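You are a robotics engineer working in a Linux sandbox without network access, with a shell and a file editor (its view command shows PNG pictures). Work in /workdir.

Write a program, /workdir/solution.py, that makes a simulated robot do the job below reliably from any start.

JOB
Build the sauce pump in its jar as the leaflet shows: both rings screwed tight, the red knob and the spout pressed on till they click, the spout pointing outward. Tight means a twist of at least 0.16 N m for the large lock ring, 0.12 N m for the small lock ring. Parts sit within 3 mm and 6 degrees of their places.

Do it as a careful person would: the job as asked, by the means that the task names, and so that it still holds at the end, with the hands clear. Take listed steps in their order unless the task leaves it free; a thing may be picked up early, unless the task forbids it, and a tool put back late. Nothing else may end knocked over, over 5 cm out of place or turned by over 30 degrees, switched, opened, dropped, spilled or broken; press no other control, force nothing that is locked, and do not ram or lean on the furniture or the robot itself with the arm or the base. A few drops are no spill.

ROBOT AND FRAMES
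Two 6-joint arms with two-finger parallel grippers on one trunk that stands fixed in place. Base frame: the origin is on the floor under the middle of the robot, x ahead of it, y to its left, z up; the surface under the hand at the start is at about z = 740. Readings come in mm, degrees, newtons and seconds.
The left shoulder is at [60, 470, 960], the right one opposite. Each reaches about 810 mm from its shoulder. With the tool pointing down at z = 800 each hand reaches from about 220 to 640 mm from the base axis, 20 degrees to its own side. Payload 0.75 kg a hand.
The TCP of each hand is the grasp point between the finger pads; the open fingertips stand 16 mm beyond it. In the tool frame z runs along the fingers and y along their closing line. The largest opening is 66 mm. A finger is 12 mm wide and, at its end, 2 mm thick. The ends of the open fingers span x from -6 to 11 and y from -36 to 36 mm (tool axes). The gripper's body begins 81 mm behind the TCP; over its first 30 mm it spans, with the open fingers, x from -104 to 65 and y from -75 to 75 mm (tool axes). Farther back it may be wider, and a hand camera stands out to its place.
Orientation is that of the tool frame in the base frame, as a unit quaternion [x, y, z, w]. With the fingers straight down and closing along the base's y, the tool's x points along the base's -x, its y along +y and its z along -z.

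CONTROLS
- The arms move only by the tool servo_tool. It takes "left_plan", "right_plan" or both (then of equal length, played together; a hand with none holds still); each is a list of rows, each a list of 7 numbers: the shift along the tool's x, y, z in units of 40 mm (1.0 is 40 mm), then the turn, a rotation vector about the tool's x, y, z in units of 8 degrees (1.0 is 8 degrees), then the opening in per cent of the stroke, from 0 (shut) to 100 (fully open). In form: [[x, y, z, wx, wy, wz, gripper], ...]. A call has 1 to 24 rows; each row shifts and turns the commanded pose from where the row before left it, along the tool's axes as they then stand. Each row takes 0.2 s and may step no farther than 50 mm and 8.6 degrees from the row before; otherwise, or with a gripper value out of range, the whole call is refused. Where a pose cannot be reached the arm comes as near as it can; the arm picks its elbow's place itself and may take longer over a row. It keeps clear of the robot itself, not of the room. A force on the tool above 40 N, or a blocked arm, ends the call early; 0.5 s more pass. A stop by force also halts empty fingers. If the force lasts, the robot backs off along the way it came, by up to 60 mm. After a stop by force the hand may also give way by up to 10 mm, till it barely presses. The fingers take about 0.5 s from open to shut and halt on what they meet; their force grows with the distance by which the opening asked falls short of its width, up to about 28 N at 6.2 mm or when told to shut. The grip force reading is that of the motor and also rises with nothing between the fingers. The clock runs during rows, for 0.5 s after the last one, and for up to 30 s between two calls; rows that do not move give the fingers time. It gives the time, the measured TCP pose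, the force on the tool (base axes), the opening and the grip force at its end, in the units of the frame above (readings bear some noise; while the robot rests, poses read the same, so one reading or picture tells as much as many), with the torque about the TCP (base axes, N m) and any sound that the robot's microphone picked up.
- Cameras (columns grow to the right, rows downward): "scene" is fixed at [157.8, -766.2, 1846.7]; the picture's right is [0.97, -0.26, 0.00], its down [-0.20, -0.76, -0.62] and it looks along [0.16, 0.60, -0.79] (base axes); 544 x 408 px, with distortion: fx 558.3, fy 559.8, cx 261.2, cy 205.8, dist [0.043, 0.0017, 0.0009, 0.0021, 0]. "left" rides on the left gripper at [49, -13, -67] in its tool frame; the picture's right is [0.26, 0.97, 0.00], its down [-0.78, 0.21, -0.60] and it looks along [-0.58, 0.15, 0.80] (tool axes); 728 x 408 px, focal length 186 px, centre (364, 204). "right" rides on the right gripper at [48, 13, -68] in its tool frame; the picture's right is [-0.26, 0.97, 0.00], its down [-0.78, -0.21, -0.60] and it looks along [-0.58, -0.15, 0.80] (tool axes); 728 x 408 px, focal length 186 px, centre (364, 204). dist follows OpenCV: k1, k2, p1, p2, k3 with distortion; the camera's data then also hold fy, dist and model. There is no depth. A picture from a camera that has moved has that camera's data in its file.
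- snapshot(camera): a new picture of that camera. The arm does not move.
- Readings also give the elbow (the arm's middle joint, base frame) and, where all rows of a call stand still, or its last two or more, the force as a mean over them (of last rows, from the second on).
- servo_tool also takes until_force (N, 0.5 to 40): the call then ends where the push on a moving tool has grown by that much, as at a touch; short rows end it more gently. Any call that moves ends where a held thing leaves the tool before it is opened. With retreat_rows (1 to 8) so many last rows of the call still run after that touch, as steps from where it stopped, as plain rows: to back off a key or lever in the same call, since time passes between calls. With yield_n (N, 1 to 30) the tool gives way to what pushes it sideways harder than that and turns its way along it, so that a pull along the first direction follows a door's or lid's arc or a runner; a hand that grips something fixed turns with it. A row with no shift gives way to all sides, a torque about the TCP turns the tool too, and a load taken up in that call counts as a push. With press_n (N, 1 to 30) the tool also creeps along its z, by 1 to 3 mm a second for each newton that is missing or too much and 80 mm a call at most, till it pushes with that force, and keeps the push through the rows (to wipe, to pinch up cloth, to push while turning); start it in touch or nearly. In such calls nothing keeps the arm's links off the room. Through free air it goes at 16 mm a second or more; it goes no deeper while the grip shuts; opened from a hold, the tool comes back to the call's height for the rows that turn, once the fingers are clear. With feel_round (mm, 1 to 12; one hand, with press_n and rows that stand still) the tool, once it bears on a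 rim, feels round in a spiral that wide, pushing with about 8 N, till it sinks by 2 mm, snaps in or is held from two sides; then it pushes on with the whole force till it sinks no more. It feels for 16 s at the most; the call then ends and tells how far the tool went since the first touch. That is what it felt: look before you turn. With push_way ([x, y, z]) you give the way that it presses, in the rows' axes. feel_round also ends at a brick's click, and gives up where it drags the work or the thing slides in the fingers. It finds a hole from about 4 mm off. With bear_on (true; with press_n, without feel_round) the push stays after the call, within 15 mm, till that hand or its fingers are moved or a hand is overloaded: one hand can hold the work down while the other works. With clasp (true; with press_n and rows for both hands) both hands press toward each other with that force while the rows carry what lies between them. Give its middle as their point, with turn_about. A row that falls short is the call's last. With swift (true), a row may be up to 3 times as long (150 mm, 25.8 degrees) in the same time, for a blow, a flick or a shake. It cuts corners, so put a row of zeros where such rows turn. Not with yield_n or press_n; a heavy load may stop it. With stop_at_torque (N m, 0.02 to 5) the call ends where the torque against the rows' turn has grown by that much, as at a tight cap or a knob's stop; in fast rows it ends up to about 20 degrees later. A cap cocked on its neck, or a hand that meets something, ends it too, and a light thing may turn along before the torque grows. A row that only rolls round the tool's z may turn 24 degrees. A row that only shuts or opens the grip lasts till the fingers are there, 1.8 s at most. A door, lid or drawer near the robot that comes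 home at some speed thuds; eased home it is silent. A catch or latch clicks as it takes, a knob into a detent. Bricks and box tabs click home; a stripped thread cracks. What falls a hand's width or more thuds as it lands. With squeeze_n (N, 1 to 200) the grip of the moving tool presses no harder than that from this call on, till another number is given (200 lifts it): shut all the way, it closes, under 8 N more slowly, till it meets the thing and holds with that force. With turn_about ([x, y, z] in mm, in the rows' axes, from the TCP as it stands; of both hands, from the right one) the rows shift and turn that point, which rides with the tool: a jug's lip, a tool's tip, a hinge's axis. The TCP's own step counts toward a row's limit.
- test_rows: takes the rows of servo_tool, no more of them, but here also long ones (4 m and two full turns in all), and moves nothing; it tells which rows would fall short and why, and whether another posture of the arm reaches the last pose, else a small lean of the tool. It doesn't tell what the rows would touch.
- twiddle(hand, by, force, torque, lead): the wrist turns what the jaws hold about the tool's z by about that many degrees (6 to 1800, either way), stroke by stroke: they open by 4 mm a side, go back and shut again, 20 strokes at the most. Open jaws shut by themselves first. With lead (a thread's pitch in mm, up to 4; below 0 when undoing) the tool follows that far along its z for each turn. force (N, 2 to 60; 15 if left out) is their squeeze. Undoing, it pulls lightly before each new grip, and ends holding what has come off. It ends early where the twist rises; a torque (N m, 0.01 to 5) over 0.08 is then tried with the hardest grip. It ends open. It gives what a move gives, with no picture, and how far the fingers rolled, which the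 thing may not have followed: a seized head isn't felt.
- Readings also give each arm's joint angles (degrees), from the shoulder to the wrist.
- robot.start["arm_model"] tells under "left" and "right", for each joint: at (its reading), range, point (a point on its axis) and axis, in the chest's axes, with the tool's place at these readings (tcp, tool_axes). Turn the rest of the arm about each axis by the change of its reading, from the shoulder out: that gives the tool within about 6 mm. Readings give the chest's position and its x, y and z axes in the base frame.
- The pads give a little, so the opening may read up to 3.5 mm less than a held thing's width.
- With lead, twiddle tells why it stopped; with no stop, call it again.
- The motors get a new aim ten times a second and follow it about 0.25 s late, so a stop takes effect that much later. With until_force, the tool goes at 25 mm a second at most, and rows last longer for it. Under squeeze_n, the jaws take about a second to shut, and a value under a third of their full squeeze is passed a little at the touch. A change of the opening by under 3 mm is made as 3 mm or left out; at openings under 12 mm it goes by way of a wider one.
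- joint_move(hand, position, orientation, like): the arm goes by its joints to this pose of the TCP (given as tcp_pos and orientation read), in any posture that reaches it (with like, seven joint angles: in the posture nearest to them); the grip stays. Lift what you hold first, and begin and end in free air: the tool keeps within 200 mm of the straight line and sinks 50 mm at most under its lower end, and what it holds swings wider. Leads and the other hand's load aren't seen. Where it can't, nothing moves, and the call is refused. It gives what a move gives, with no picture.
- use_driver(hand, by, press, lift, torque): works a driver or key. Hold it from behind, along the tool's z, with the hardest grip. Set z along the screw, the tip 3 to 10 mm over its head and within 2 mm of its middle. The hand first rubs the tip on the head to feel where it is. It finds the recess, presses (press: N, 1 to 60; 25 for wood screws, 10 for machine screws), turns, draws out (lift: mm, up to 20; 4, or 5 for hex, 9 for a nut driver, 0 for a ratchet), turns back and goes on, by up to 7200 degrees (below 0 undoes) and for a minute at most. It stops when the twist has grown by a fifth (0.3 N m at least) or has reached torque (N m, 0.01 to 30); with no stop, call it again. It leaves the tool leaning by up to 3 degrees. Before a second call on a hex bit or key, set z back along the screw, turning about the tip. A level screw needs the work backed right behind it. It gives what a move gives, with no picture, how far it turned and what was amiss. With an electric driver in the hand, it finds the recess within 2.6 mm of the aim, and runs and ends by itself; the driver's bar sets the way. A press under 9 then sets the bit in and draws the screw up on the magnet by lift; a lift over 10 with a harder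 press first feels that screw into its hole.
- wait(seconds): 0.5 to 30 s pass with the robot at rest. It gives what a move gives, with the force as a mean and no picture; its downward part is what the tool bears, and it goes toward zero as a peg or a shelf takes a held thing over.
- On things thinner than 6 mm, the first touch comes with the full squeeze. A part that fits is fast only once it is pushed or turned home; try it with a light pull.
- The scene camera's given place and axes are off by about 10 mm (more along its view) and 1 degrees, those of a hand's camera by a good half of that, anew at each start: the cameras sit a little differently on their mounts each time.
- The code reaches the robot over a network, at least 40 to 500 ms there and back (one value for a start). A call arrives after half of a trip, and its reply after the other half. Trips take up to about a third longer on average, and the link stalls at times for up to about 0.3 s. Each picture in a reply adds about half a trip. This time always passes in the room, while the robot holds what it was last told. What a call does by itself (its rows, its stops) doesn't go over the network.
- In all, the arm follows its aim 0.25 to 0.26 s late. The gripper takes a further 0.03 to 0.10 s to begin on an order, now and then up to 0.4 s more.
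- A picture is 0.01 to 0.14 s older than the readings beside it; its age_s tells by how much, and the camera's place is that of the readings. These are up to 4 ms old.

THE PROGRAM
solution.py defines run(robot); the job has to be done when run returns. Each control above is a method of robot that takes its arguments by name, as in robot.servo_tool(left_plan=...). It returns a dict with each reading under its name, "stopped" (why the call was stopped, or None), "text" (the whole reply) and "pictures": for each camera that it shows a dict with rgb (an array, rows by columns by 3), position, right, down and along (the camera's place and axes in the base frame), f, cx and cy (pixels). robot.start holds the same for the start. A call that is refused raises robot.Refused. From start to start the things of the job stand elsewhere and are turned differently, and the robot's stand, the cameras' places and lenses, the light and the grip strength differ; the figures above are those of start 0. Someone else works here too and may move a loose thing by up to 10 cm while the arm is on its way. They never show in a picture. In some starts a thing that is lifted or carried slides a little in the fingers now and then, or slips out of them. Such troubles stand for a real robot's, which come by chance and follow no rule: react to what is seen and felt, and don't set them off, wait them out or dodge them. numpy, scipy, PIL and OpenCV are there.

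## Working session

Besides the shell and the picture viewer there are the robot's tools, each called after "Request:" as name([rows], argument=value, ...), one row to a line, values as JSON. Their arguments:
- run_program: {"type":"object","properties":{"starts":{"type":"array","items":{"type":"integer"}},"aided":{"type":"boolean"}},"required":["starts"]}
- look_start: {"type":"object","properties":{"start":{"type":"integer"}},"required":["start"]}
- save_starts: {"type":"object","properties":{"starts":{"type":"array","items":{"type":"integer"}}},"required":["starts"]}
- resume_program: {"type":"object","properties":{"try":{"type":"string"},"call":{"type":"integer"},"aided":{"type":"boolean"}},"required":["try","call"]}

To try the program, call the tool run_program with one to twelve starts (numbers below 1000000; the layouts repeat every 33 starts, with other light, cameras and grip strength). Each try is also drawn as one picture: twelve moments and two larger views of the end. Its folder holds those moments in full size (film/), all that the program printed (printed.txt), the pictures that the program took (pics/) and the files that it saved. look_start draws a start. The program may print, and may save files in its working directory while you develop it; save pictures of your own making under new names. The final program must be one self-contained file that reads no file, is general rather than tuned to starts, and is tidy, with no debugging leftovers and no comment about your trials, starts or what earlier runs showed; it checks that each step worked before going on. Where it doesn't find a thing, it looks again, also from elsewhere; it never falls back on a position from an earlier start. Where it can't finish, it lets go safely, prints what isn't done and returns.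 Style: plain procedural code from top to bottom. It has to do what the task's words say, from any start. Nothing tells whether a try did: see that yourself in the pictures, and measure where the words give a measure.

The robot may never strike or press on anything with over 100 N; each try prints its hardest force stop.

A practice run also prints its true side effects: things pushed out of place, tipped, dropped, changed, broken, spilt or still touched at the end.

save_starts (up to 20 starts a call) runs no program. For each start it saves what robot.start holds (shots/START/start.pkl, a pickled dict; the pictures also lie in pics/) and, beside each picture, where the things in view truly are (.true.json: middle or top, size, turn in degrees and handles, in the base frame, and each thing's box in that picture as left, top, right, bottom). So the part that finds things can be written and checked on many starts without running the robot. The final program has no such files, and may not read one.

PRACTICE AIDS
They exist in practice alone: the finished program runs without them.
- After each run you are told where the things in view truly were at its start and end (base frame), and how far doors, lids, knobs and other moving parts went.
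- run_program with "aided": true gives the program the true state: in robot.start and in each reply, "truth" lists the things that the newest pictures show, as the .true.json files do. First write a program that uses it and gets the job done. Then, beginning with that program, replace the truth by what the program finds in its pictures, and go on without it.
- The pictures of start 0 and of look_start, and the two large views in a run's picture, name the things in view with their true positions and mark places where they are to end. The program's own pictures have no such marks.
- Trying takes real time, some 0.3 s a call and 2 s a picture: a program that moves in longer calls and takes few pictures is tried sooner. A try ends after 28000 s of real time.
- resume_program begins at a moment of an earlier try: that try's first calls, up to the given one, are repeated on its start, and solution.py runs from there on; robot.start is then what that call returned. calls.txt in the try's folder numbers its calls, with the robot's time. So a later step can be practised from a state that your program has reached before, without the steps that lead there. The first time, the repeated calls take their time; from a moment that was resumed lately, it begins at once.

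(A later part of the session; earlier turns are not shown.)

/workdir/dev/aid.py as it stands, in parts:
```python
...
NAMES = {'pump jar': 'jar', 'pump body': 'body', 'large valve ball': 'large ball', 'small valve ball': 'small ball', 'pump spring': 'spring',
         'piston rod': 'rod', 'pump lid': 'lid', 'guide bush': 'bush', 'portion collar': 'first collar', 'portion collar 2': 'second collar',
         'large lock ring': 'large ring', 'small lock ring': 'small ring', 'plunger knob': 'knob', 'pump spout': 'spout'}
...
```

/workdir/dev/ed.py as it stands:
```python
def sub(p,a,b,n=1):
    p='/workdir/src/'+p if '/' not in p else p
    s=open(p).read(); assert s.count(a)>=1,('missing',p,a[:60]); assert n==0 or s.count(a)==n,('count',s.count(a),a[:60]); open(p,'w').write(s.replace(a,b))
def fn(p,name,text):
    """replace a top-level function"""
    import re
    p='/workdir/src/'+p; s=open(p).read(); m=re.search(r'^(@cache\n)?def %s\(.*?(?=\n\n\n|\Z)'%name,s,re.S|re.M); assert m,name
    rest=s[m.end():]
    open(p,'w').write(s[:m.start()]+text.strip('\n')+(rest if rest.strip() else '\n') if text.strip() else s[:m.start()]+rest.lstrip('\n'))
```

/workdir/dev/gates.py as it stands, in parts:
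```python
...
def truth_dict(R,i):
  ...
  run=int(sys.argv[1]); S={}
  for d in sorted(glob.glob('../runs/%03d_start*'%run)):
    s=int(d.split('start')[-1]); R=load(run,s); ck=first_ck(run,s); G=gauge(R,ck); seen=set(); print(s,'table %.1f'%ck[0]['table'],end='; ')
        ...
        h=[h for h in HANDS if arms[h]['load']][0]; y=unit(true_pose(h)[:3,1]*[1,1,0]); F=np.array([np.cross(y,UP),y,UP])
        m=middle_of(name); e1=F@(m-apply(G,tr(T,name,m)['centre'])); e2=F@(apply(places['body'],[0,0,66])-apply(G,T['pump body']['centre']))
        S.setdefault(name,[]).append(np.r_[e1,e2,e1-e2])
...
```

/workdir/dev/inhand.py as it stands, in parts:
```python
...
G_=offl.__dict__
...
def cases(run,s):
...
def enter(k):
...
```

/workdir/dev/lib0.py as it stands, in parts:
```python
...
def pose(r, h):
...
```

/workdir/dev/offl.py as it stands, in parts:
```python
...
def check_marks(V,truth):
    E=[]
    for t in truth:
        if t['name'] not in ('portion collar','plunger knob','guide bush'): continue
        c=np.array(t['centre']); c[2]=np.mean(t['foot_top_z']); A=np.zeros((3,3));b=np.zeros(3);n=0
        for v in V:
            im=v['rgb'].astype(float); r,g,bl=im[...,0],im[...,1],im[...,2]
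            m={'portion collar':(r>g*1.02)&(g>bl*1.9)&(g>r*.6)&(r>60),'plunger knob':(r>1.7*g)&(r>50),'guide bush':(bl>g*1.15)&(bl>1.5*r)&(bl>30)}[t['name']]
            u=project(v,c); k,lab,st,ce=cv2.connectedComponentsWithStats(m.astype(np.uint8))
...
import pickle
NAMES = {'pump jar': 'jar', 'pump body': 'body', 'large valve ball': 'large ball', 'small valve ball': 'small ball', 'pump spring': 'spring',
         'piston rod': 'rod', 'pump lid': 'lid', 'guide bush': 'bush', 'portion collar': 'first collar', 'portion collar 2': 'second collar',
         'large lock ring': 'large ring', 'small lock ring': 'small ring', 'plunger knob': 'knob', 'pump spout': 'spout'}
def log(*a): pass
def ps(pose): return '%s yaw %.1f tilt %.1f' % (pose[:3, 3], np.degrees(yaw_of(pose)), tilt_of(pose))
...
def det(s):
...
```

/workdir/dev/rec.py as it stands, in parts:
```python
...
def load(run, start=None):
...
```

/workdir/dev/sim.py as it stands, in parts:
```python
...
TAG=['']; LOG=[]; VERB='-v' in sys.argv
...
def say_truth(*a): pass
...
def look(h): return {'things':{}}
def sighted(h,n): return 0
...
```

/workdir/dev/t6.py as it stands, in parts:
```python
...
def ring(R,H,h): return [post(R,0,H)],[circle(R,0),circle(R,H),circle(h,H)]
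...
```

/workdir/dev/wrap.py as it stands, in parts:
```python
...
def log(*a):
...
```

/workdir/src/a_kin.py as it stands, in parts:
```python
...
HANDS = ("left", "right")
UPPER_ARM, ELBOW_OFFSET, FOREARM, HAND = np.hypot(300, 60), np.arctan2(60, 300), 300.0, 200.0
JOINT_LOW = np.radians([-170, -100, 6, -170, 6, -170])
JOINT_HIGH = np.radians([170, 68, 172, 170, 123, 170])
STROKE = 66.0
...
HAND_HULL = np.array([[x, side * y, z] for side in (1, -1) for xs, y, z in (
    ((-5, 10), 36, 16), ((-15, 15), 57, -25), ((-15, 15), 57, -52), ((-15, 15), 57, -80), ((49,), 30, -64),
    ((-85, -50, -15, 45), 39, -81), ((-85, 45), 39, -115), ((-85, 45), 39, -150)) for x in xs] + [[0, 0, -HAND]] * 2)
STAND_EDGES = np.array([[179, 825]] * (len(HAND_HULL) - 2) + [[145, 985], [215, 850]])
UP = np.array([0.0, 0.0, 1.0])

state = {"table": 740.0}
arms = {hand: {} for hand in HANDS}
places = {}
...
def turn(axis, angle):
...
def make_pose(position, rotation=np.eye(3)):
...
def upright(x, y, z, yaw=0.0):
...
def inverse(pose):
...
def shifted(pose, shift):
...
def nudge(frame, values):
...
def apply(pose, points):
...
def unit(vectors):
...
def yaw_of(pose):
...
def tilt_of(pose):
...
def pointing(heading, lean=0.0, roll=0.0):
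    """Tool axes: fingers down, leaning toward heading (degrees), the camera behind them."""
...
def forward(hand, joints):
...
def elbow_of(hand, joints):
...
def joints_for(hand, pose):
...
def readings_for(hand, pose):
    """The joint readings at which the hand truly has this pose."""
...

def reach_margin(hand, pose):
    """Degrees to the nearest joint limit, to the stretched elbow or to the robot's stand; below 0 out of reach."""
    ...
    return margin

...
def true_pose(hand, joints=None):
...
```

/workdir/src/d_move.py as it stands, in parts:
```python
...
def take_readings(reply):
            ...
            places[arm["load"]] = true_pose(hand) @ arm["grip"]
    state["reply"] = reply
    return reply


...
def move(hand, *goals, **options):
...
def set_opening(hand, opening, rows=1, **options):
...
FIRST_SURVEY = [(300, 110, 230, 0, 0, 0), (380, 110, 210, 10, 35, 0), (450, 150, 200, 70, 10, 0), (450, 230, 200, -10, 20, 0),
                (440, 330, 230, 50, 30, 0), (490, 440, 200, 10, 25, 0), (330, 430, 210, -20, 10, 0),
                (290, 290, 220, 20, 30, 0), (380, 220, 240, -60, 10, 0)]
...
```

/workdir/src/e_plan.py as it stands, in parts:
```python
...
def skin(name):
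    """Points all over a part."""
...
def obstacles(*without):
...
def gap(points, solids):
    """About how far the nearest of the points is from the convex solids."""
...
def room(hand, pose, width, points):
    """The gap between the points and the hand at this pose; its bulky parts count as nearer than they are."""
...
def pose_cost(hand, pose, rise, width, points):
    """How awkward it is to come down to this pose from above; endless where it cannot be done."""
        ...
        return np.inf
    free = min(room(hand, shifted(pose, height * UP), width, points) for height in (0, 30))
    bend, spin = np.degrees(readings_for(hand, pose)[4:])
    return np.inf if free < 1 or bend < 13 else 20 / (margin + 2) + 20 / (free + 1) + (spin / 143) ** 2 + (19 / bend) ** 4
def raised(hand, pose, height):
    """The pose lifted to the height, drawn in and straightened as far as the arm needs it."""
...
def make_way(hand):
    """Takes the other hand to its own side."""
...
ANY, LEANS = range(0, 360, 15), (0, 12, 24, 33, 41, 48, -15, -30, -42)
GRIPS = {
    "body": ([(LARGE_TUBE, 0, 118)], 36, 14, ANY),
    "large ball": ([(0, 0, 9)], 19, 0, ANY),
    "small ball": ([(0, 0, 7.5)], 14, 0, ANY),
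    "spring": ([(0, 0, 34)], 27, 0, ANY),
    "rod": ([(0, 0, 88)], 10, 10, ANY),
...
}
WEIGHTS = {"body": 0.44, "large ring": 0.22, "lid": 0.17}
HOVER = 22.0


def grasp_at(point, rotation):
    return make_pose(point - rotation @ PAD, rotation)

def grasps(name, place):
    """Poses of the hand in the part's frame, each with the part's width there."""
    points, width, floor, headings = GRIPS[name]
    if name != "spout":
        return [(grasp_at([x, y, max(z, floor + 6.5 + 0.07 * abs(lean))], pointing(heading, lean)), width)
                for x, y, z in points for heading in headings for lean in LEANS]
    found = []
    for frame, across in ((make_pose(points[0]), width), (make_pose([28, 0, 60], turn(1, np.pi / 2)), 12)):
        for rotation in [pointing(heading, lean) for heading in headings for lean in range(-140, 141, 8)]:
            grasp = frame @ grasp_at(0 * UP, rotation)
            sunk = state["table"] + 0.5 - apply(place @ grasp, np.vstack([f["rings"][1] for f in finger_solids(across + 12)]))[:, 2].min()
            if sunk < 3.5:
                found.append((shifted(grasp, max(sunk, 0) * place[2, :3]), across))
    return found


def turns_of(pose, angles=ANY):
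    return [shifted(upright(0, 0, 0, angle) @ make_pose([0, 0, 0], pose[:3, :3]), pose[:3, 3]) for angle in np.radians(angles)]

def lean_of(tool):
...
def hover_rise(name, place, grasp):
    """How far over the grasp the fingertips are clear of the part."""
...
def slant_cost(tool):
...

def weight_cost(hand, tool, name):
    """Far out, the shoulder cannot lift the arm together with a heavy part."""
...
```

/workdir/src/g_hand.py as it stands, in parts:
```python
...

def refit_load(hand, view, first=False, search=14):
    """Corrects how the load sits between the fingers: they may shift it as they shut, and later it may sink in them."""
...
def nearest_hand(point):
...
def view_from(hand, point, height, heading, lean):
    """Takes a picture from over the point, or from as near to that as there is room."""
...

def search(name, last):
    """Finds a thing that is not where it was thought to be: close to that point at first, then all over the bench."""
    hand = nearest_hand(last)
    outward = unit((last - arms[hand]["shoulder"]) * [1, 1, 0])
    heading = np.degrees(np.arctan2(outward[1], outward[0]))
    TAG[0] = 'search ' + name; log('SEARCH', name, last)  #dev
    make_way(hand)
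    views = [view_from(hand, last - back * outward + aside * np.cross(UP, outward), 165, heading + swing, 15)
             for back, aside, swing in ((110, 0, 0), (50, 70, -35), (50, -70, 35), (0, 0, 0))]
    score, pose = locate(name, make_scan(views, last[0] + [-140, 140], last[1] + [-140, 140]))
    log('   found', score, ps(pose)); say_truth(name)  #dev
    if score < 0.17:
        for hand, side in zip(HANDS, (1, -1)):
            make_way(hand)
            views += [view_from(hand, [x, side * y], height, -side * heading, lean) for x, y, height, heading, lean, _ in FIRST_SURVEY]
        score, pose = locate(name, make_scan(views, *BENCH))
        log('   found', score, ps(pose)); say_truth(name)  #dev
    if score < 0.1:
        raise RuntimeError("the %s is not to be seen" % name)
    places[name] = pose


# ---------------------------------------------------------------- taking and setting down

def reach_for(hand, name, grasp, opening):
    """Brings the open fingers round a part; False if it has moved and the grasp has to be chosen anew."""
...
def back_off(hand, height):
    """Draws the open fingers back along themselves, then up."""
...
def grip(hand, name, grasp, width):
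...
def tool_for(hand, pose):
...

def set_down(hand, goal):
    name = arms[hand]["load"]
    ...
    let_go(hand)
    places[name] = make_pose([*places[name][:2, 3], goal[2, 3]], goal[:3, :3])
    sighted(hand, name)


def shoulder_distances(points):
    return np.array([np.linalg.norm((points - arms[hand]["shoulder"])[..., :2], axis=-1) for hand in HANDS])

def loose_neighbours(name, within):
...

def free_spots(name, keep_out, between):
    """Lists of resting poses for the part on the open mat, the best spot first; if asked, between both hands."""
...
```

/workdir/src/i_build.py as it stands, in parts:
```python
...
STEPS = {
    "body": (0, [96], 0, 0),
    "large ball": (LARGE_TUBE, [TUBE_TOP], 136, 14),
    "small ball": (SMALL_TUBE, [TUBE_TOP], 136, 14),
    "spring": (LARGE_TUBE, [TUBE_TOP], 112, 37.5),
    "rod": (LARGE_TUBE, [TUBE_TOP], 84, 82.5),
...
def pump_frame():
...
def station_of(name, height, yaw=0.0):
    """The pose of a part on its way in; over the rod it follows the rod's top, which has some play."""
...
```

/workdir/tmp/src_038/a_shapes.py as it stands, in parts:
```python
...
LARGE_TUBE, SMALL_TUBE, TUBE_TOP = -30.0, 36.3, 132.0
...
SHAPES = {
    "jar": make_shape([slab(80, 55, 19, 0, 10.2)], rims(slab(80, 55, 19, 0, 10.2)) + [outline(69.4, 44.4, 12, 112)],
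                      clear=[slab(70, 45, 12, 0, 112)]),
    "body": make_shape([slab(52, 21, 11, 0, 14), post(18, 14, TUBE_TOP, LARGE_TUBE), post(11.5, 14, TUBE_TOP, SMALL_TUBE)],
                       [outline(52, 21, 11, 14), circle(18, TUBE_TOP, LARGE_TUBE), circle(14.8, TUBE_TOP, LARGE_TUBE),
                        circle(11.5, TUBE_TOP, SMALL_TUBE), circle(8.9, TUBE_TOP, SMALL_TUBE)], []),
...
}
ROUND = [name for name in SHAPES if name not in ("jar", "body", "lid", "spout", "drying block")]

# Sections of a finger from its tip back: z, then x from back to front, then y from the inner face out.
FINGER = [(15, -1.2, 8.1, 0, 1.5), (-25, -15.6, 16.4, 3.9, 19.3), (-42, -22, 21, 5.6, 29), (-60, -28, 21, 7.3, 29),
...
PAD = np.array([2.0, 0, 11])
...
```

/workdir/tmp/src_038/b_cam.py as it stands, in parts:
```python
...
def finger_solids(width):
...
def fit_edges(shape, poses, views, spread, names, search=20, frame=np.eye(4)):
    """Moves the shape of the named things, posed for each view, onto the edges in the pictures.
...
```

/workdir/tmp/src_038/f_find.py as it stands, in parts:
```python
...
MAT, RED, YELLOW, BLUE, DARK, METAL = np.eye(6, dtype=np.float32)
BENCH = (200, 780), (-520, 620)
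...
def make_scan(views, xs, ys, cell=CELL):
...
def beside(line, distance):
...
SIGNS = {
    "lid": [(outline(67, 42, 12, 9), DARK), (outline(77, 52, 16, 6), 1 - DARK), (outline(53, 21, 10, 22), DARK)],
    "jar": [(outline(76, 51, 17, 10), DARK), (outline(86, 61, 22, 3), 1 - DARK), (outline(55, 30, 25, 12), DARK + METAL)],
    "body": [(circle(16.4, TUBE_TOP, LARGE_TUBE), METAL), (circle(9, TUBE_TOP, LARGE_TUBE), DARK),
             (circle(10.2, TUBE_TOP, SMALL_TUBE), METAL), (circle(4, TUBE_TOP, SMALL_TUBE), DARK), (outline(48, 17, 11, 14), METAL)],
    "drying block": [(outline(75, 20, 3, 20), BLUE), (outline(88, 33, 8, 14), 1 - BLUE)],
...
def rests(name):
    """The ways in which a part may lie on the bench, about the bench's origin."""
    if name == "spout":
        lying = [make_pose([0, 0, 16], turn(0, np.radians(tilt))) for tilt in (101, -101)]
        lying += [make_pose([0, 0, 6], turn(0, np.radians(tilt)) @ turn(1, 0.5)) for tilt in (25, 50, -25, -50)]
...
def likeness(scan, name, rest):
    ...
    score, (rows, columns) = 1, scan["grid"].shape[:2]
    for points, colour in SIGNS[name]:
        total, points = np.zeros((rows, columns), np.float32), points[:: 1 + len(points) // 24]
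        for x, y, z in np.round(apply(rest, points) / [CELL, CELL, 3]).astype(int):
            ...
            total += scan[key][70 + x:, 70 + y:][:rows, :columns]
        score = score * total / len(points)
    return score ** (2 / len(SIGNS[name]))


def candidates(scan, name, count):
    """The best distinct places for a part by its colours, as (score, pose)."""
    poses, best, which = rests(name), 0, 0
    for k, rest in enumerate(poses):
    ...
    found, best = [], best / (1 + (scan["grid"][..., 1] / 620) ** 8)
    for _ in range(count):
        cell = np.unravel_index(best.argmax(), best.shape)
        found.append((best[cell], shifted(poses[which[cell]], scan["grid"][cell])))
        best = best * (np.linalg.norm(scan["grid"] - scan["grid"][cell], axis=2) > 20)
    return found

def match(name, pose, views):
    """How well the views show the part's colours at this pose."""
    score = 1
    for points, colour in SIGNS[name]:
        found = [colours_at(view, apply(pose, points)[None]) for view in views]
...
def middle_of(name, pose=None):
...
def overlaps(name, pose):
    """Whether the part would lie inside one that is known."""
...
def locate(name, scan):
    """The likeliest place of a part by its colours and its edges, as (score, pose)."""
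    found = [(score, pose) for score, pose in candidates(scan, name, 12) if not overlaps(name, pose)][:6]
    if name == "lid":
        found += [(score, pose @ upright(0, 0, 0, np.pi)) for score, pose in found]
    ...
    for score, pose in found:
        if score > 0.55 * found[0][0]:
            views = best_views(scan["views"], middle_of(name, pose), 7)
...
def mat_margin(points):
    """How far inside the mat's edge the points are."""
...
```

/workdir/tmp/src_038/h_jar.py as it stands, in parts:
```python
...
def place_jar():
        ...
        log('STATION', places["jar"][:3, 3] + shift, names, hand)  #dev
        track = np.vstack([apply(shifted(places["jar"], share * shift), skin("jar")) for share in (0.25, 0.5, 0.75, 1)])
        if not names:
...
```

```bash
cd /workdir/dev; cat > fin.py <<'EOF'
"""fin.py run : the end state by the truth (aided runs)"""
from gates import *
SEAT={'pump body':(0,822),'large valve ball':(-30,779),'small valve ball':(36.3,777),'pump spring':(-30,816),'piston rod':(-30,896),'pump lid':(0,857),'guide bush':(-30,892),'large lock ring':(-30,882),'small lock ring':(36.3,876),'portion collar':(-30,909),'portion collar 2':(-30,920),'plunger knob':(-30,953),'pump spout':(67.3,905)}
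for d in sorted(glob.glob('../runs/%03d_start*'%int(sys.argv[1]))):
    s=int(d.split('start')[-1]); R=load(int(sys.argv[1]),s); T=truth_dict(R,len(R))
    if not T: continue
    if 'portion collar 2' in T and T['portion collar']['centre'][2]>T['portion collar 2']['centre'][2]: T['portion collar'],T['portion collar 2']=T['portion collar 2'],T['portion collar']
    b=T['pump body']; B=upright(*b['centre'][:2],0,np.radians(b['yaw'])); out=[]
    for n,(x,z) in SEAT.items():
        if n not in T: continue
        e=apply(inverse(B),T[n]['centre'])-[x,0,z]
        if np.linalg.norm(e)>1.9 or T[n]['tilt']>2 and 'ball' not in n: out.append('%s %s t%d'%(NAMES[n],e.round(1),T[n]['tilt']))
    print(s,'body-jar',np.subtract(b['centre'],T['pump jar']['centre'])[:2],(b['yaw']-T['pump jar']['yaw']+90)%180-90,'spout yaw',(T['pump spout']['yaw']-b['yaw']+180)%360-180 if 'pump spout' in T else None,out)
EOF
python3 fin.py 38 | cut -c1-260; grep -h " pump " ../runs/038_*/log.txt | grep share | awk '{print $(NF-2)}' | sort -n | awk '{a[NR]=$1} END{print NR, a[1],a[2],a[3],a[5],a[10],a[int(NR/2)]}'
```

```text
100 body-jar [1. 0.] -2.0 spout yaw 1.0 ['large ball [-0.1 -1.7  2. ] t147', 'small ball [-1.9  0.4 71. ] t52']
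103 body-jar [ 0. -1.] -2.0 spout yaw -31.0 ['large ball [0.  0.5 2. ] t147', 'small ball [ 0.7 -0.6 71. ] t40', 'knob [ -98.3  -17.8 -202. ] t0', 'spout [ -3.6 -15.1  14. ] t3']
104 body-jar [0. 0.] 0.0 spout yaw -1.0 ['large ball [-0.   0.5  2. ] t89', 'small ball [ 0.7 -0.4 71. ] t26']
106 body-jar [0. 0.] -1.0 spout yaw 1.0 ['large ball [0.  0.4 2. ] t165', 'small ball [-0.5  1.3 71. ] t10']
107 body-jar [ 1. -1.] 0.0 spout yaw -152.0 ['large ball [-1.1  0.4  2. ] t3', 'small ball [ 0.8 -1.1 71. ] t35', 'second collar [ 1.  -1.5 40. ] t1', 'knob [ 316.5  132.2 -202. ] t0', 'spout [  41.3  317.1 -154. ] t101']
99 body-jar [ 1. -1.] 0.0 spout yaw -1.0 ['large ball [-1.   0.5  2. ] t169', 'small ball [-0.3 -0.6 71. ] t14']
442 0.00 0.00 0.16 0.23 0.25 0.46
```

```bash
cd /workdir/dev; cp -r ../src ../tmp/src_040; python3 - <<'EOF'
from ed import *
# ---- a_kin
sub('a_kin.py','''UP = np.array([0.0, 0.0, 1.0])

state = {"table": 740.0}
''','''WEIGHTS = {"body": 0.44, "large ring": 0.22, "lid": 0.17}
UP = np.array([0.0, 0.0, 1.0])

state = {"table": 740.0, "mat tone": np.float32([4.8, 0.2, 0.15]), "fallen": set(), "lost": {}, "leeway": 0, "clicks": 0}
''')
fn('a_kin.py','reach_margin','''
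def shoulder_load(hand, pose, name):
    """What the arm and a part weigh on the shoulder, in kg mm; it can lift about 1050."""
    points = np.array([elbow_of(hand, joints_for(hand, pose)), pose[:3, 3] - HAND * pose[:3, 2], pose[:3, 3]])
    return np.linalg.norm((points - arms[hand]["shoulder"])[:, :2], axis=1) @ [0.77, 0.7, 0.28 + WEIGHTS.get(name, 0.05)]


def reach_margin(hand, pose):
    """Degrees to the nearest limit: of a joint, the stretched elbow, the shoulder's strength or the robot's stand."""
    joints = readings_for(hand, pose)
    stretch = joints[2] + min(arms[hand]["offsets"][2], 0) - ELBOW_OFFSET - np.radians(11)
    margin = np.degrees(min(stretch, (joints - JOINT_LOW).min(), (JOINT_HIGH - joints).min()))
    if arms[hand]["load"] in WEIGHTS:
        margin = min(margin, (1035 - shoulder_load(hand, pose, arms[hand]["load"])) / 10)
    if pose[0, 3] < 450:
        beyond = apply(forward(hand, joints), HAND_HULL)[:, [0, 2]] - STAND_EDGES
        margin = min(margin, (np.linalg.norm(beyond.clip(0), axis=1).min() - 4) / 3)
    return margin
''')
sub('d_move.py','''    state["reply"] = reply
    return reply''','''    state["reply"] = reply
    state["clicks"] += any(sound in str(reply.get("heard")) for sound in ("snap", "click"))
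    return reply''')
# ---- e_plan
sub('e_plan.py','''    free = min(room(hand, shifted(pose, height * UP), width, points) for height in (0, 30))
''','''    free = min(room(hand, shifted(pose, height * UP), width, points) for height in (0, 30)) + state["leeway"]
''')
sub('e_plan.py','WEIGHTS = {"body": 0.44, "large ring": 0.22, "lid": 0.17}\n','')
sub('e_plan.py','"body": ([(LARGE_TUBE, 0, 118)], 36','"body": ([(LARGE_TUBE, 0, 118)], 36')
fn('e_plan.py','grasps','''
def grasps(name, place):
    """Poses of the hand in the part's frame, each with the part's width there."""
    points, width, floor, headings = GRIPS[name]
    if name != "spout" and tilt_of(place) < 45:
        return [(grasp_at([x, y, max(z, floor + 6.5 + 0.07 * abs(lean))], pointing(heading, lean)), width)
                for x, y, z in points for heading in headings for lean in LEANS]
    frames, found = [(make_pose([LARGE_TUBE, 0, 50] if name == "body" else points[0]), width)], []
    if name == "spout":
        frames.append((make_pose([28, 0, 60], turn(1, np.pi / 2)), 12))
    for frame, across in frames:
        for rotation in [pointing(heading, lean) for heading in headings if abs(heading % 180 - 90) < 20 for lean in range(-140, 141, 8)]:
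            grasp = frame @ grasp_at(0 * UP, rotation)
            sunk = state["table"] + 0.5 - apply(place @ grasp, np.vstack([f["rings"][1] for f in finger_solids(across + 12)]))[:, 2].min()
            if sunk < 3.5:
                found.append((shifted(grasp, max(sunk, 0) * place[2, :3]), across))
    return found
''')
fn('e_plan.py','weight_cost','''
def pull_for(hand, name, place, grasp, points):
    """Far out, a heavy part cannot be lifted: the shift along the bench that brings it near enough, or None."""
    length = (shoulder_load(hand, place @ grasp, name) - 1005) / 1.6
    if length < 0:
        return 0 * UP
    inward = unit((arms[hand]["shoulder"] - place[:3, 3]) * [1, 1, 0])
    for angle in np.radians([0, 25, -25, 45, -45]):
        shift = turn(2, angle) @ inward * (length + 15) / np.cos(angle)
        passed = [shifted(place, share * shift) for share in (0.5, 1.1)]
        if all(min(gap(apply(inverse(pose), points), SHAPES[name]["bulk"]), room(hand, pose @ grasp, 40, points)) > 4 for pose in passed):
            return shift
    return None


def putting_cost(hand, name, tool, rise, width, points):
    cost = slant_cost(tool) + (shoulder_load(hand, tool, name) / 965) ** 40
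    return cost + pose_cost(hand, tool, rise + HOVER, width + 9, points) if cost < 30 else np.inf
''')
fn('e_plan.py','plan','''
def plan(name, place, goals, rise, hands=HANDS, tolls=None):
    """The least awkward way to take a part from its place and bring it down by the rise to one of the goals.

    Each goal may have a toll for what follows from there. The cost is endless where there is no way.
    """
    around = obstacles(name)
    scene = np.vstack([around, apply(place, skin(name))])
    known, best = {}, {"cost": np.inf}
    for grasp, width in sorted(grasps(name, place), key=lambda found: slant_cost(place @ found[0])):
        for hand in hands if lean_of(place @ grasp) < 55 and slant_cost(place @ grasp) < best["cost"] else []:
            taking = slant_cost(place @ grasp) + pose_cost(hand, place @ grasp, hover_rise(name, place, grasp), width + 12, scene)
            pull = pull_for(hand, name, place, grasp, around) if taking < best["cost"] else None
            if pull is None:
                continue
            taking += min(shoulder_load(hand, place @ grasp, name) / 965, 1.04) ** 40 + np.linalg.norm(pull) / 8
            for goal, toll in zip(goals, tolls or [0] * len(goals)):
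                key, tool = (hand, ((goal @ grasp).round(1) + 0.0).tobytes()), goal @ grasp
                if taking + toll + slant_cost(tool) < best["cost"]:
                    if key not in known:
                        known[key] = putting_cost(hand, name, tool, rise, width, around)
                    if taking + toll + known[key] < best["cost"]:
                        best = {"cost": taking + toll + known[key], "hand": hand, "grasp": grasp, "width": width, "pull": pull, "goal": goal}
    return best
''')
# ---- f_find
fn('f_find.py','rests','''
# A part that has fallen over lies at one of these tilts, and shows the colours of its pieces.
ON_SIDE = {
    "body": ((91, -91), [METAL] * 3),
    "spring": ((90,), [METAL]),
    "rod": ((95,), [RED, METAL]),
    "bush": ((124, 64), [BLUE] * 3),
    "large ring": ((90,), [METAL]),
    "small ring": ((90,), [METAL]),
    "first collar": ((90,), [YELLOW]),
    "second collar": ((90,), [YELLOW]),
}


def signs_of(name, pose):
    if name not in ON_SIDE or tilt_of(pose) < 45:
        return SIGNS[name]
    signs = []
    for piece, colour in zip(SHAPES[name]["solids"], ON_SIDE[name][1]):
        axis, radius = [ring.mean(0) for ring in piece["rings"]], np.ptp(piece["rings"][0][:, 0]) / 2
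        signs += [(beside(axis, radius / 4), colour), (beside(axis, radius + 8), 1 - colour)]
    return signs


def resting(name, tilt):
    """The part tilted by so many degrees, with its lowest point at no height."""
    rotation = turn(0, np.radians(tilt))
    return make_pose(-(SHAPES[name]["corners"] @ rotation[2]).min() * UP, rotation)


def rests(name):
    """The ways in which a part may lie, in groups of like poses; after a fall it may lie on its side or on another thing."""
    fallen = name in state["fallen"]
    if name == "spout":
        standing = [make_pose([0, 0, 6], turn(0, np.radians(tilt)) @ turn(1, 0.5)) for tilt in (25, 50, -25, -50)]
        groups = [[pose for rest in [resting(name, 101), resting(name, -101), *standing] for pose in turns_of(rest, range(0, 360, 6))]]
    else:
        groups = [turns_of(np.eye(4), [0] if name in ROUND else range(0, 360 if name == "body" else 180, 4))]
    if fallen and name in ON_SIDE:
        groups += [turns_of(resting(name, tilt), range(0, 360, 6)) for tilt in ON_SIDE[name][0]]
    heights = (0, 9, 18) if fallen or "ball" in name else (0,)
    groups = [[shifted(pose, height * UP) for height in heights for pose in group] for group in groups]
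    if fallen and name in ROUND and "lid" in built:
        groups.append([upright(0, 0, height) for height in (115, 128)])
    return groups
''')
sub('f_find.py','''    for points, colour in SIGNS[name]:
        total,''','''    signs = signs_of(name, rest)
    for points, colour in signs:
        total,''')
sub('f_find.py','''        score = score * total / len(points)
    return score ** (2 / len(SIGNS[name]))''','''        score = score * total / len(points)
    return score ** (2 / len(signs))''')
sub('f_find.py','''def candidates(scan, name, count):
    """The best distinct places for a part by its colours, as (score, pose)."""
    poses, best, which = rests(name), 0, 0''','''def candidates(scan, name, poses):
    """The best distinct places for a part in one of the poses by its colours, as (score, pose)."""
    best, which = 0, 0''')
sub('f_find.py','''    for _ in range(count):
        cell''','''    for _ in range(12):
        cell''')
sub('f_find.py','''        best = best * (np.linalg.norm(scan["grid"] - scan["grid"][cell], axis=2) > 20)
    return found''','''        best = best * (np.linalg.norm(scan["grid"] - scan["grid"][cell], axis=2) > 20)
    return [(score, pose) for score, pose in found if not overlaps(name, pose)][:6]''')
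sub('f_find.py','''    score = 1
    for points, colour in SIGNS[name]:''','''    score, signs = 1, signs_of(name, pose)
    for points, colour in signs:''')
sub('f_find.py','''+ 0.01)
    return score ** (2 / len(SIGNS[name]))''','''+ 0.01)
    return score ** (2 / len(signs))''')
sub('f_find.py','''    if name == "spout":
        return [shift, shift, shift] + [shift / 40] * 3''','''    if name == "spout" or name in state["fallen"] and "ball" not in name:
        return [shift, shift, shift] + [shift / 40] * 3''')
sub('f_find.py','''    found = [(score, pose) for score, pose in candidates(scan, name, 12) if not overlaps(name, pose)][:6]
''','''    found = [candidate for poses in rests(name) for candidate in candidates(scan, name, poses)]
''')
sub('f_find.py','if score > 0.55 * found[0][0]:','if score > 0.55 * max(other for other, _ in found):')
EOF
python3 - <<'EOF'
from offl import *
print(resting('spout',101)[2,3], resting('spout',-101)[2,3], resting('rod',95)[2,3],resting('bush',124)[2,3],resting('body',91)[2,3])
for s in (99,105,110,120): det(s); print(state['mat tone'])
EOF
cat e20.py | head -50
```

```text
17.440078169350578 17.440078169350578 15.48882496866912 20.464975733237296 21.22101144320651
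[4.72 0.18 0.27]
[4.84 0.25 0.15]
[4.89 0.2  0.19]
[5.02 0.19 0.24]
def main(robot):
    look_round(robot); rng = np.random.default_rng(start_number())
    for name in rng.permutation(list(STEPS)):
        name = str(name)
        try:
            t = truth_of(name)
            if name != 'spout' and t['tilt'] > 20 and 'ball' not in name or np.linalg.norm(t['centre'] - middle_of(name)) > 25: log('SKIP', name); continue
            goals = [shifted(p, 150 * UP) for p in turns_of(places[name])]
            way = plan(name, places[name], goals, 4)
            if not way or not pick(name, way): continue
            hand = way['hand']; p0 = true_pose(hand)
            goal = raised(hand, make_pose([380, 0, 0], pointing(-50 if hand == 'left' else 50, 20)), 975 + (100 if name in ('body', 'rod') else 0))
            cmds = commands_along(hand, route(hand, goal), 25.0, 0 * UP)
            rows = rows_through(hand, cmds)[:24]; k = int(rng.integers(1, max(2, min(9, len(rows) - 2))))
            for r in rows[k:]: r[6] = min(100.0, 100 * (arms[hand]['width'] + 4.5) / STROKE)
            TAG[0] = 'drop ' + name
            take_readings(robot.servo_tool(**{hand + '_plan': rows[:k + 4]})); forget_command(hand); arms[hand]['load'] = None; arms[hand]['opening'] = STROKE
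            here = true_pose(hand)[:3, 3]; before = places.pop(name); take_readings(robot.wait(seconds=2))
            last = (here + p0[:3, 3]) / 2 * [1, 1, 0] + [0, 0, 745]
            outward = unit((last - arms[hand]["shoulder"]) * [1, 1, 0]); heading = np.degrees(np.arctan2(outward[1], outward[0]))
            TAG[0] = 'seek ' + name
            for back, aside, swing in ((110, 0, 0), (50, 70, -35), (50, -70, 35), (0, 0, 0)):
                view_from(hand, last - back * outward + aside * np.cross(UP, outward), 165, heading + swing, 15)
            places[name] = before; t = truth_of(name); del places[name]
            log('DROP', name, 'row', k, 'from', p0[:3, 3], 'hand', here, 'now', t['centre'], 'tilt', t['tilt'], 'yaw', t['yaw'])
            r = np.ptp(SHAPES[name]['corners'], axis=0).max() / 2
            state['clutter'] = np.vstack([state['clutter'], *[circle(r, z) + np.array(t['centre']) for z in (0, min(r, 30))]])
            checkpoint('drop ' + name)
        except RuntimeError as e:
            log('ERR', name, e)
            for h in HANDS:
                if arms[h]['load']: arms[h]['load'] = None; set_opening(h, STROKE); back_off(h, 80)
```

```bash
cd /workdir/dev; python3 - <<'EOF'
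from ed import *
sub('a_kin.py','[4.8, 0.2, 0.15]','[4.85, 0.2, 0.2]')
fn('g_hand.py','refit_load','''
def refit_load(hand, view, first=False):
    """Corrects how the load sits between the fingers: they may shift it as they shut, and it may sink or swing in them."""
    arm, name = arms[hand], arms[hand]["load"]
    across, pose = view["tool"][:3, 1], view["tool"] @ arm["grip"]
    ahead = unit(np.cross(across, UP))
    frame = inverse(pose) @ make_pose(apply(view["tool"], PAD), np.column_stack([ahead, across, np.cross(ahead, across)]))
    spread = [1.5, 0.7, 0.4, 0.015, 0.04, 0.02] if first else [0.3, 0.3, 1.5, 0.01, 0.03, 0.01]
    correction, share, count = fit_edges(SHAPES[name], [pose], [view], spread, [name], 14, frame)
    best = 1.25 * share + 0.04
    hold = apply(pose, SHAPES[name]["corners"])[:, 2].max() - apply(view["tool"], PAD)[2] + 5
    for sunk in np.arange(0, min(hold, 27) if "ball" not in name else 0, 4):
        for swing in (0, -0.15, 0.15, -0.3, 0.3) if sunk in (0, 8) else (0,):
            slip = nudge(frame, [0, 0, -sunk, 0, swing, 0])
            found, score, _ = fit_edges(SHAPES[name], [pose @ slip], [view], [0.8, 0.5, 2, 0.01, 0.05, 0.01], [name], 10, frame)
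            if score > best:
                correction, best, share = slip @ found, score, -score
    c = inverse(frame) @ correction @ frame  #dev
    log('   in hand', name, c[:3, 3], np.degrees(Rotation.from_matrix(c[:3, :3]).as_rotvec()), 'share %.2f n %d' % (share, count))  #dev
    arm["grip"] = arm["grip"] @ correction
    places[name] = true_pose(hand) @ arm["grip"]
    view["things"][name] = places[name], SHAPES[name]["solids"]
''')
EOF
cat > slide.py <<'EOF'
"""slide.py run:starts : refit_load under made-up slides"""
from inhand import *
rng=np.random.default_rng(1); S={}; L=[]
G_['log']=lambda *a: L.append(a)
for a in sys.argv[1:]:
    run,ss=a.split(':')
    for s in ss.split(','):
        for c in cases(int(run),int(s)):
            h,name=c['hand'],c['name']; state['table']=c['table']
            if 'ball' in name: continue
            k=c['held'][0]; enter(k); G_['refit_load'](h,k['view'],True); grip=arms[h]['grip']; row=[L[-1][-1].split()[1]]
            for k in c['put']:
                enter(k); arms[h]['grip']=grip; v=k['view']; G_['refit_load'](h,v); row.append(L[-1][-1].split()[1]); grip=arms[h]['grip']
            k=c['put'][0]; v=k['view']; good=v['tool']@grip; errs=[]
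            hold=apply(good,SHAPES[name]['corners'])[:,2].max()-apply(v['tool'],PAD)[2]+4
            for t in range(3):
                enter(k); y=v['tool'][:3,1]; x=unit(np.cross(y,UP)); F=make_pose(apply(v['tool'],PAD),np.column_stack([x,y,np.cross(x,y)]))
                d=rng.uniform(3,min(hold+6,22)); sw=rng.uniform(-.25,.25)*(t==2); d*=(t<2) or .3
                arms[h]['grip']=inverse(v['tool'])@inverse(nudge(F,[0,0,-d,0,sw,0]))@good; G_['refit_load'](h,v)
                P=v['tool']@arms[h]['grip']; e=P[:3,3]-good[:3,3]; errs.append('%.0f/%.0f:%.1f,%.1f'%(d,np.degrees(sw),np.hypot(*e[:2]),e[2]) if np.linalg.norm(e)>2.5 else 'ok')
            S.setdefault(name,[]).append(' '.join([r for r in row if r[0]=='-']+[e for e in errs if e!='ok']) or '.')
for k,v in S.items(): print('%-13s'%k,' | '.join(v))
EOF
time python3 slide.py 38:99,100,103,104,106,107
```

```text
body          . | 7/0:3.5,2.0 18/0:4.5,1.8 2/-1:4.9,1.6 | 21/0:3.0,-0.1 18/0:3.3,-0.1 4/12:5.2,-0.7 | . | . | .
spring        17/-0:0.1,-6.5 12/-0:0.1,-6.6 5/1:13.1,3.1 | 14/-0:3.6,0.2 5/12:6.2,0.5 | -0.51 | . | -0.61 | -0.56 8/0:5.6,13.4 18/-0:2.7,19.7 3/9:4.7,-1.1
rod           . | 19/0:2.1,-4.7 16/-0:1.8,-3.9 5/-8:1.8,-3.5 | 9/0:3.2,5.4 | 19/0:1.6,-3.3 14/-0:1.7,-3.5 | 9/0:1.8,-4.6 3/-12:1.7,-4.1 | .
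lid           . | . | . | . | . | .
bush          . | . | . | 1/13:0.4,-2.5 | . | 6/0:0.4,2.8
large ring    . | . | . | . | . | .
small ring    . | . | -0.48 | . | . | .
first collar  . | . | . | -0.63 | . | .
second collar . | . | . | -0.59 | 2/2:0.3,2.5 | .
spout         . | . | . | 4/-13:4.5,2.4 | .
knob          . | . | . | .
real	2m0.335s
user	3m47.158s
sys	0m0.483s
```

```bash
cd /workdir/dev; python3 - <<'EOF'
from ed import *
sub('g_hand.py','''    hold = apply(pose, SHAPES[name]["corners"])[:, 2].max() - apply(view["tool"], PAD)[2] + 5
    for sunk in np.arange(0, min(hold, 27) if "ball" not in name else 0, 4):
        for swing in (0, -0.15, 0.15, -0.3, 0.3) if sunk in (0, 8) else (0,):
            slip = nudge(frame, [0, 0, -sunk, 0, swing, 0])
            found, score, _ = fit_edges(SHAPES[name], [pose @ slip], [view], [0.8, 0.5, 2, 0.01, 0.05, 0.01], [name], 10, frame)
            if score > best:
                correction, best, share = slip @ found, score, -score
''','''    hold = apply(pose, SHAPES[name]["corners"])[:, 2].max() - apply(view["tool"], PAD)[2]
    slips = [(sunk, 0) for sunk in np.arange(4, min(hold + 6, 27), 3.5)]
    slips += [(sunk, swing) for sunk in (0, 7) for swing in (-0.3, -0.15, 0.15, 0.3)]
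    for sunk, swing in slips if name not in ENCLOSED else []:
        slip = nudge(frame, [0, 0, -sunk, 0, swing, 0])
        spread = [0.3, 0.3, 1.5, 0.01, 0.05 if swing else 0.012, 0.01]
        found, score, _ = fit_edges(SHAPES[name], [pose @ slip], [view], spread, [name], 10, frame)
        if score * (0.92 if swing else 1) > best:
            correction, best = slip @ found, score * (0.92 if swing else 1)
            share = -score  #dev
''')
sub('a_shapes.py','''"drying block")]
''','''"drying block")]
ENCLOSED = ("large ball", "small ball", "spring")
''')
EOF
time python3 slide.py 38:99,100,103,104,106,107
```

```text
body          . | 7/0:3.5,2.0 2/-1:4.9,1.6 | 4/12:16.2,1.8 | . | . | .
spring        17/-0:0.1,18.4 12/-0:1.1,12.2 | 19/-0:0.6,19.7 14/-0:0.4,15.1 5/12:6.0,3.5 | 15/0:0.5,17.8 2/-11:6.0,0.5 | 13/-0:0.4,16.2 | 17/-0:0.7,17.5 | 8/0:1.4,8.6 17/-0:0.8,16.3 2/9:5.5,1.6
rod           . | 19/0:1.2,-2.3 16/-0:1.8,-4.4 5/-8:1.4,-2.5 | 9/0:3.2,5.4 4/-10:1.9,2.9 | 19/0:1.3,-3.3 14/-0:1.3,-3.0 | 9/0:1.2,-3.4 3/-12:1.5,-3.5 | .
lid           . | . | . | . | . | .
bush          . | . | . | . | 10/0:1.0,2.8 | 6/0:0.4,2.8
large ring    4/12:1.9,2.9 | . | . | . | . | .
small ring    . | . | . | . | . | .
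first collar  . | . | . | . | . | .
second collar . | . | . | . | 2/2:0.3,2.5 | .
spout         . | . | . | 4/-13:4.5,2.4 | 11/0:0.7,12.5
knob          . | . | . | .
real	1m30.539s
user	2m49.589s
sys	0m0.443s
```

```bash
cd /workdir/dev; python3 - <<'EOF'
from ed import *
fn('g_hand.py','search','''
def search(name, last):
    """Finds a thing that is not where it was thought to be: close to that point at first, then all over the bench."""
    hand = nearest_hand(last)
    outward = unit((last - arms[hand]["shoulder"]) * [1, 1, 0])
    heading = np.degrees(np.arctan2(outward[1], outward[0]))
    TAG[0] = 'search ' + name; log('SEARCH', name, last)  #dev
    make_way(hand)
    views = [view_from(hand, last - back * outward + aside * np.cross(UP, outward), 165, heading + swing, 15)
             for back, aside, swing in ((110, 0, 0), (50, 70, -35), (50, -70, 35), (0, 0, 0))]
    score, pose = locate(name, make_scan(views, last[0] + [-140, 140], last[1] + [-140, 140]))
    log('   found', score, ps(pose)); say_truth(name)  #dev
    if score < 0.17:
        for hand, side in zip(HANDS, (1, -1)):
            make_way(hand)
            views += [view_from(hand, [x, side * y], height, -side * heading, lean) for x, y, height, heading, lean, _ in FIRST_SURVEY]
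        score, pose = locate(name, make_scan(views, *BENCH))
        log('   found', score, ps(pose)); say_truth(name)  #dev
    if score < 0.1:
        raise RuntimeError("the %s is not to be seen" % name)
    if name != "spout" and tilt_of(pose) < 8 and abs(pose[2, 3] - state["table"]) < 3:
        pose = upright(*pose[:2, 3], state["table"], yaw_of(pose))
        state["fallen"].discard(name)
    places[name] = pose
''')
fn('g_hand.py','holds','''
def in_fingers(hand):
    return arms[hand]["load"] and -4.5 < arms[hand]["width"] - arms[hand]["span"] < 3


def holds(hand):
    if not in_fingers(hand):
        raise RuntimeError("the %s is not in the fingers" % arms[hand]["load"])
''')
fn('g_hand.py','pick','''
def lift_clear(hand):
    """Lifts the load straight up, off whatever it stands in or on."""
    name = arms[hand]["load"]
    corners, points = apply(places[name], SHAPES[name]["corners"]), obstacles()
    below = cKDTree(apply(places[name], skin(name))[:, :2]).query(points[:, :2])[0] < 5
    rise = points[below, 2].max(initial=0) + 14 - corners[:, 2].min()
    move(hand, raised(hand, true_pose(hand), true_pose(hand)[2, 3] + max(rise, 26)), stride=12)


def pick(name, way):
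    """Takes a part in the planned way; False if it has moved and the way has to be planned anew."""
    hand = way["hand"]
    TAG[0] = 'pick ' + name; log('PICK', name, hand, 'cost %.1f' % way["cost"], ps(places[name] @ way["grasp"]), way["pull"])  #dev
    if not reach_for(hand, name, way["grasp"], way["width"] + 12):
        return False
    grip(hand, name, way["grasp"], way["width"])
    if way["pull"].any():
        move(hand, shifted(true_pose(hand), way["pull"]), stride=5, force=3 * UP)
        log('   pulled', ps(places[name]), arms[hand]["force"]); say_truth(name)  #dev
    lift_clear(hand)
    holds(hand)
    refit_load(hand, look(hand), True)
    return True
''')
sub('g_hand.py','''    places[name] = make_pose([*places[name][:2, 3], goal[2, 3]], goal[:3, :3])
    sighted(hand, name)''','''    places[name] = make_pose([*places[name][:2, 3], goal[2, 3]], goal[:3, :3])
    if tilt_of(goal) < 45:
        state["fallen"].discard(name)
    if sighted(hand, name) == np.inf:
        lose(name)
        raise RuntimeError("the %s is not where it was set down" % name)''')
sub('g_hand.py','''def set_down(hand, goal):''','''def lose(name):
    state["lost"][name] = middle_of(name, places.pop(name))
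    state["fallen"].add(name)


def set_down(hand, goal):''')
fn('g_hand.py','free_spots','''
def free_spots(name, keep_out=(), between=False):
    """Lists of resting poses for the part on the open mat, the best spot first; if asked, between both hands."""
    spots = make_scan([], (240, 620), (-480, 480), 15)["grid"].reshape(-1, 3)
    lying = [resting(name, tilt) for tilt in ((101, -101) if name == "spout" else (0,))]
    points = np.vstack([obstacles(name), *keep_out])
    tall = points[points[:, 2] > state["table"] + 70]
    free, roomy = (cKDTree(cloud[:, :2]).query(spots[:, :2])[0] for cloud in (points, tall))
    free -= np.ptp(apply(lying[0], SHAPES[name]["corners"])[:, :2], axis=0).min() / 2
    reach = shoulder_distances(spots).max(0) if between else shoulder_distances(spots).min(0)
    cost = 40 / free.clip(1, 60) + 250 / roomy.clip(1, 130) + (reach / 560) ** 8 + (260 / reach) ** 6
    cost += np.linalg.norm(spots - places[name][:3, 3], axis=1) / 250 + 12 / mat_margin(spots).clip(1, 60)
    cost[(free < 13) | (reach > 700) | (mat_margin(spots) < 15)] = np.inf
    flat = points[points[:, 2] < state["table"] + 140] * [1, 1, 0] + (state["table"] + 8) * UP
    while cost.min() < np.inf:
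        spot = spots[cost.argmin()]
        poses = [shifted(pose, spot - middle_of(name, pose) * [1, 1, 0]) for rest in lying for pose in turns_of(rest)]
        poses = [pose for pose in poses if name in ROUND or gap(apply(inverse(pose), flat), SHAPES[name]["bulk"]) > 12]
        poses = [pose for pose in poses if mat_margin(apply(pose, SHAPES[name]["corners"])).min() > 4]
        cost[np.linalg.norm(spots - spot, axis=1) < (45 if poses else 20)] = np.inf
        if poses:
            yield poses
''')
fn('g_hand.py','park','''
def parking_way(name, keep_out, between, onward):
    """A way to a free spot from which the part can go on to the goals or, with none given, can be taken by each hand."""
    best = {"cost": np.inf}
    for count, poses in enumerate(islice(free_spots(name, keep_out, between), 12)):
        if name == "spout":
            poses = [pose for pose in poses if pose[2, :3] @ places[name][2, :3] > -0.5]
        way = plan(name, places[name], poses, 4)
        if way["cost"] < best["cost"] and (onward or between):
            tolls = [plan(name, pose, *onward)["cost"] if onward else sum(plan(name, pose, [pose], 4, [hand])["cost"] for hand in HANDS)
                     for pose in poses[:1 if name in ROUND else None]]
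            way = plan(name, places[name], poses, 4, tolls=np.resize(tolls, len(poses)).tolist())
        best = min(best, way, key=lambda found: found["cost"])
        if best["cost"] < (30 if onward or between else 18) + 4 * count:
            break
    return best


def park(name, keep_out=(), between=False, onward=None):
    """Moves a part to a free spot, if asked between both hands; False if there is no way to."""
    for _ in range(4):
        way = parking_way(name, keep_out, between, onward)
        if way["cost"] == np.inf:
            break
        if pick(name, way):
            set_down(way["hand"], way["goal"])
            return True
    return False


# ---------------------------------------------------------------- after a mishap

def put_aside(hand):
    """Sets the load down on a free spot, as it is held."""
    name, points = arms[hand]["load"], obstacles()
    for poses in islice(free_spots(name), 40):
        costs = [putting_cost(hand, name, tool_for(hand, pose), 4, arms[hand]["span"], points) for pose in poses]
        if min(costs) < np.inf:
            return set_down(hand, poses[np.argmin(costs)])
    raise RuntimeError("there is no place to set the %s down" % name)


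def free_hands():
    """Sets down what the hands still hold, and draws them back."""
    for hand in HANDS:
        name = arms[hand]["load"]
        if name:
            set_opening(hand, 0)
        if in_fingers(hand):
            lift_clear(hand)
            refit_load(hand, look(hand))
            put_aside(hand)
        elif name:
            arms[hand]["load"] = None
            lose(name)
            set_opening(hand, min(arms[hand]["span"] + 12, STROKE))
        if room(hand, true_pose(hand), arms[hand]["width"], obstacles()) < 20 or true_pose(hand)[2, 3] < state["table"] + 150:
            back_off(hand, 70)


def persist(step, *arguments):
    """Does a step; after a mishap it frees the hands, finds what has gone astray and starts the step over."""
    for attempt in range(6):
        try:
            if attempt:
                free_hands()
            for name, last in list(state["lost"].items()):
                search(name, last)
                del state["lost"][name]
            return step(*arguments)
        except RuntimeError as trouble:
            print(trouble)
            log('TROUBLE', trouble)  #dev
    raise RuntimeError("giving up")
''')
sub('h_jar.py','track = np.vstack([apply(shifted(places["jar"], share * shift), skin("jar")) for share in (0.25, 0.5, 0.75, 1)])','track = [apply(shifted(places["jar"], share * shift), skin("jar")) for share in (0.25, 0.5, 0.75, 1)]')
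fn('i_build.py','take','''
def make_reachable(name, onward):
    """Moves a part, or what stands in its way, so that it can be taken better; False if nothing can be moved."""
    return (any(park(name, between=between, onward=onward) for between in (name in ROUND, name not in ROUND))
            or park(name, between=True) or any(map(park, loose_neighbours(name, 38))) or park(name))


def take(name):
    """Picks a part up so that it can go to its place, by way of free spots if need be; returns the hand and its yaw there."""
    _, gates, release, _ = STEPS[name]
    angles = ANY if name in ROUND else {"body": (0, 180), "lid": (0,), "spout": range(-75, 76, 15)}[name]
    state["leeway"] = 0
    for _ in range(8):
        onward = turns_of(station_of(name, release), angles), gates[0] - release
        way = plan(name, places[name], *onward)
        if way["cost"] < np.inf:
            if pick(name, way):
                return way["hand"], yaw_of(way["goal"]) - yaw_of(pump_frame())
        elif not (log('RELAY', name) or make_reachable(name, onward)):
            if state["leeway"]:
                break
            state["leeway"] = 4
    raise RuntimeError("the %s cannot be picked up" % name)
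''')
EOF
cd ..; (time dev/par.sh dev/sim.py 101 105 111 114 120 123 127 130) 2>&1 | cut -c1-230
```

```text
Still running in the background as job /tmp/bash_jobs.1000/f7b255cab031 (pid 9385).
```

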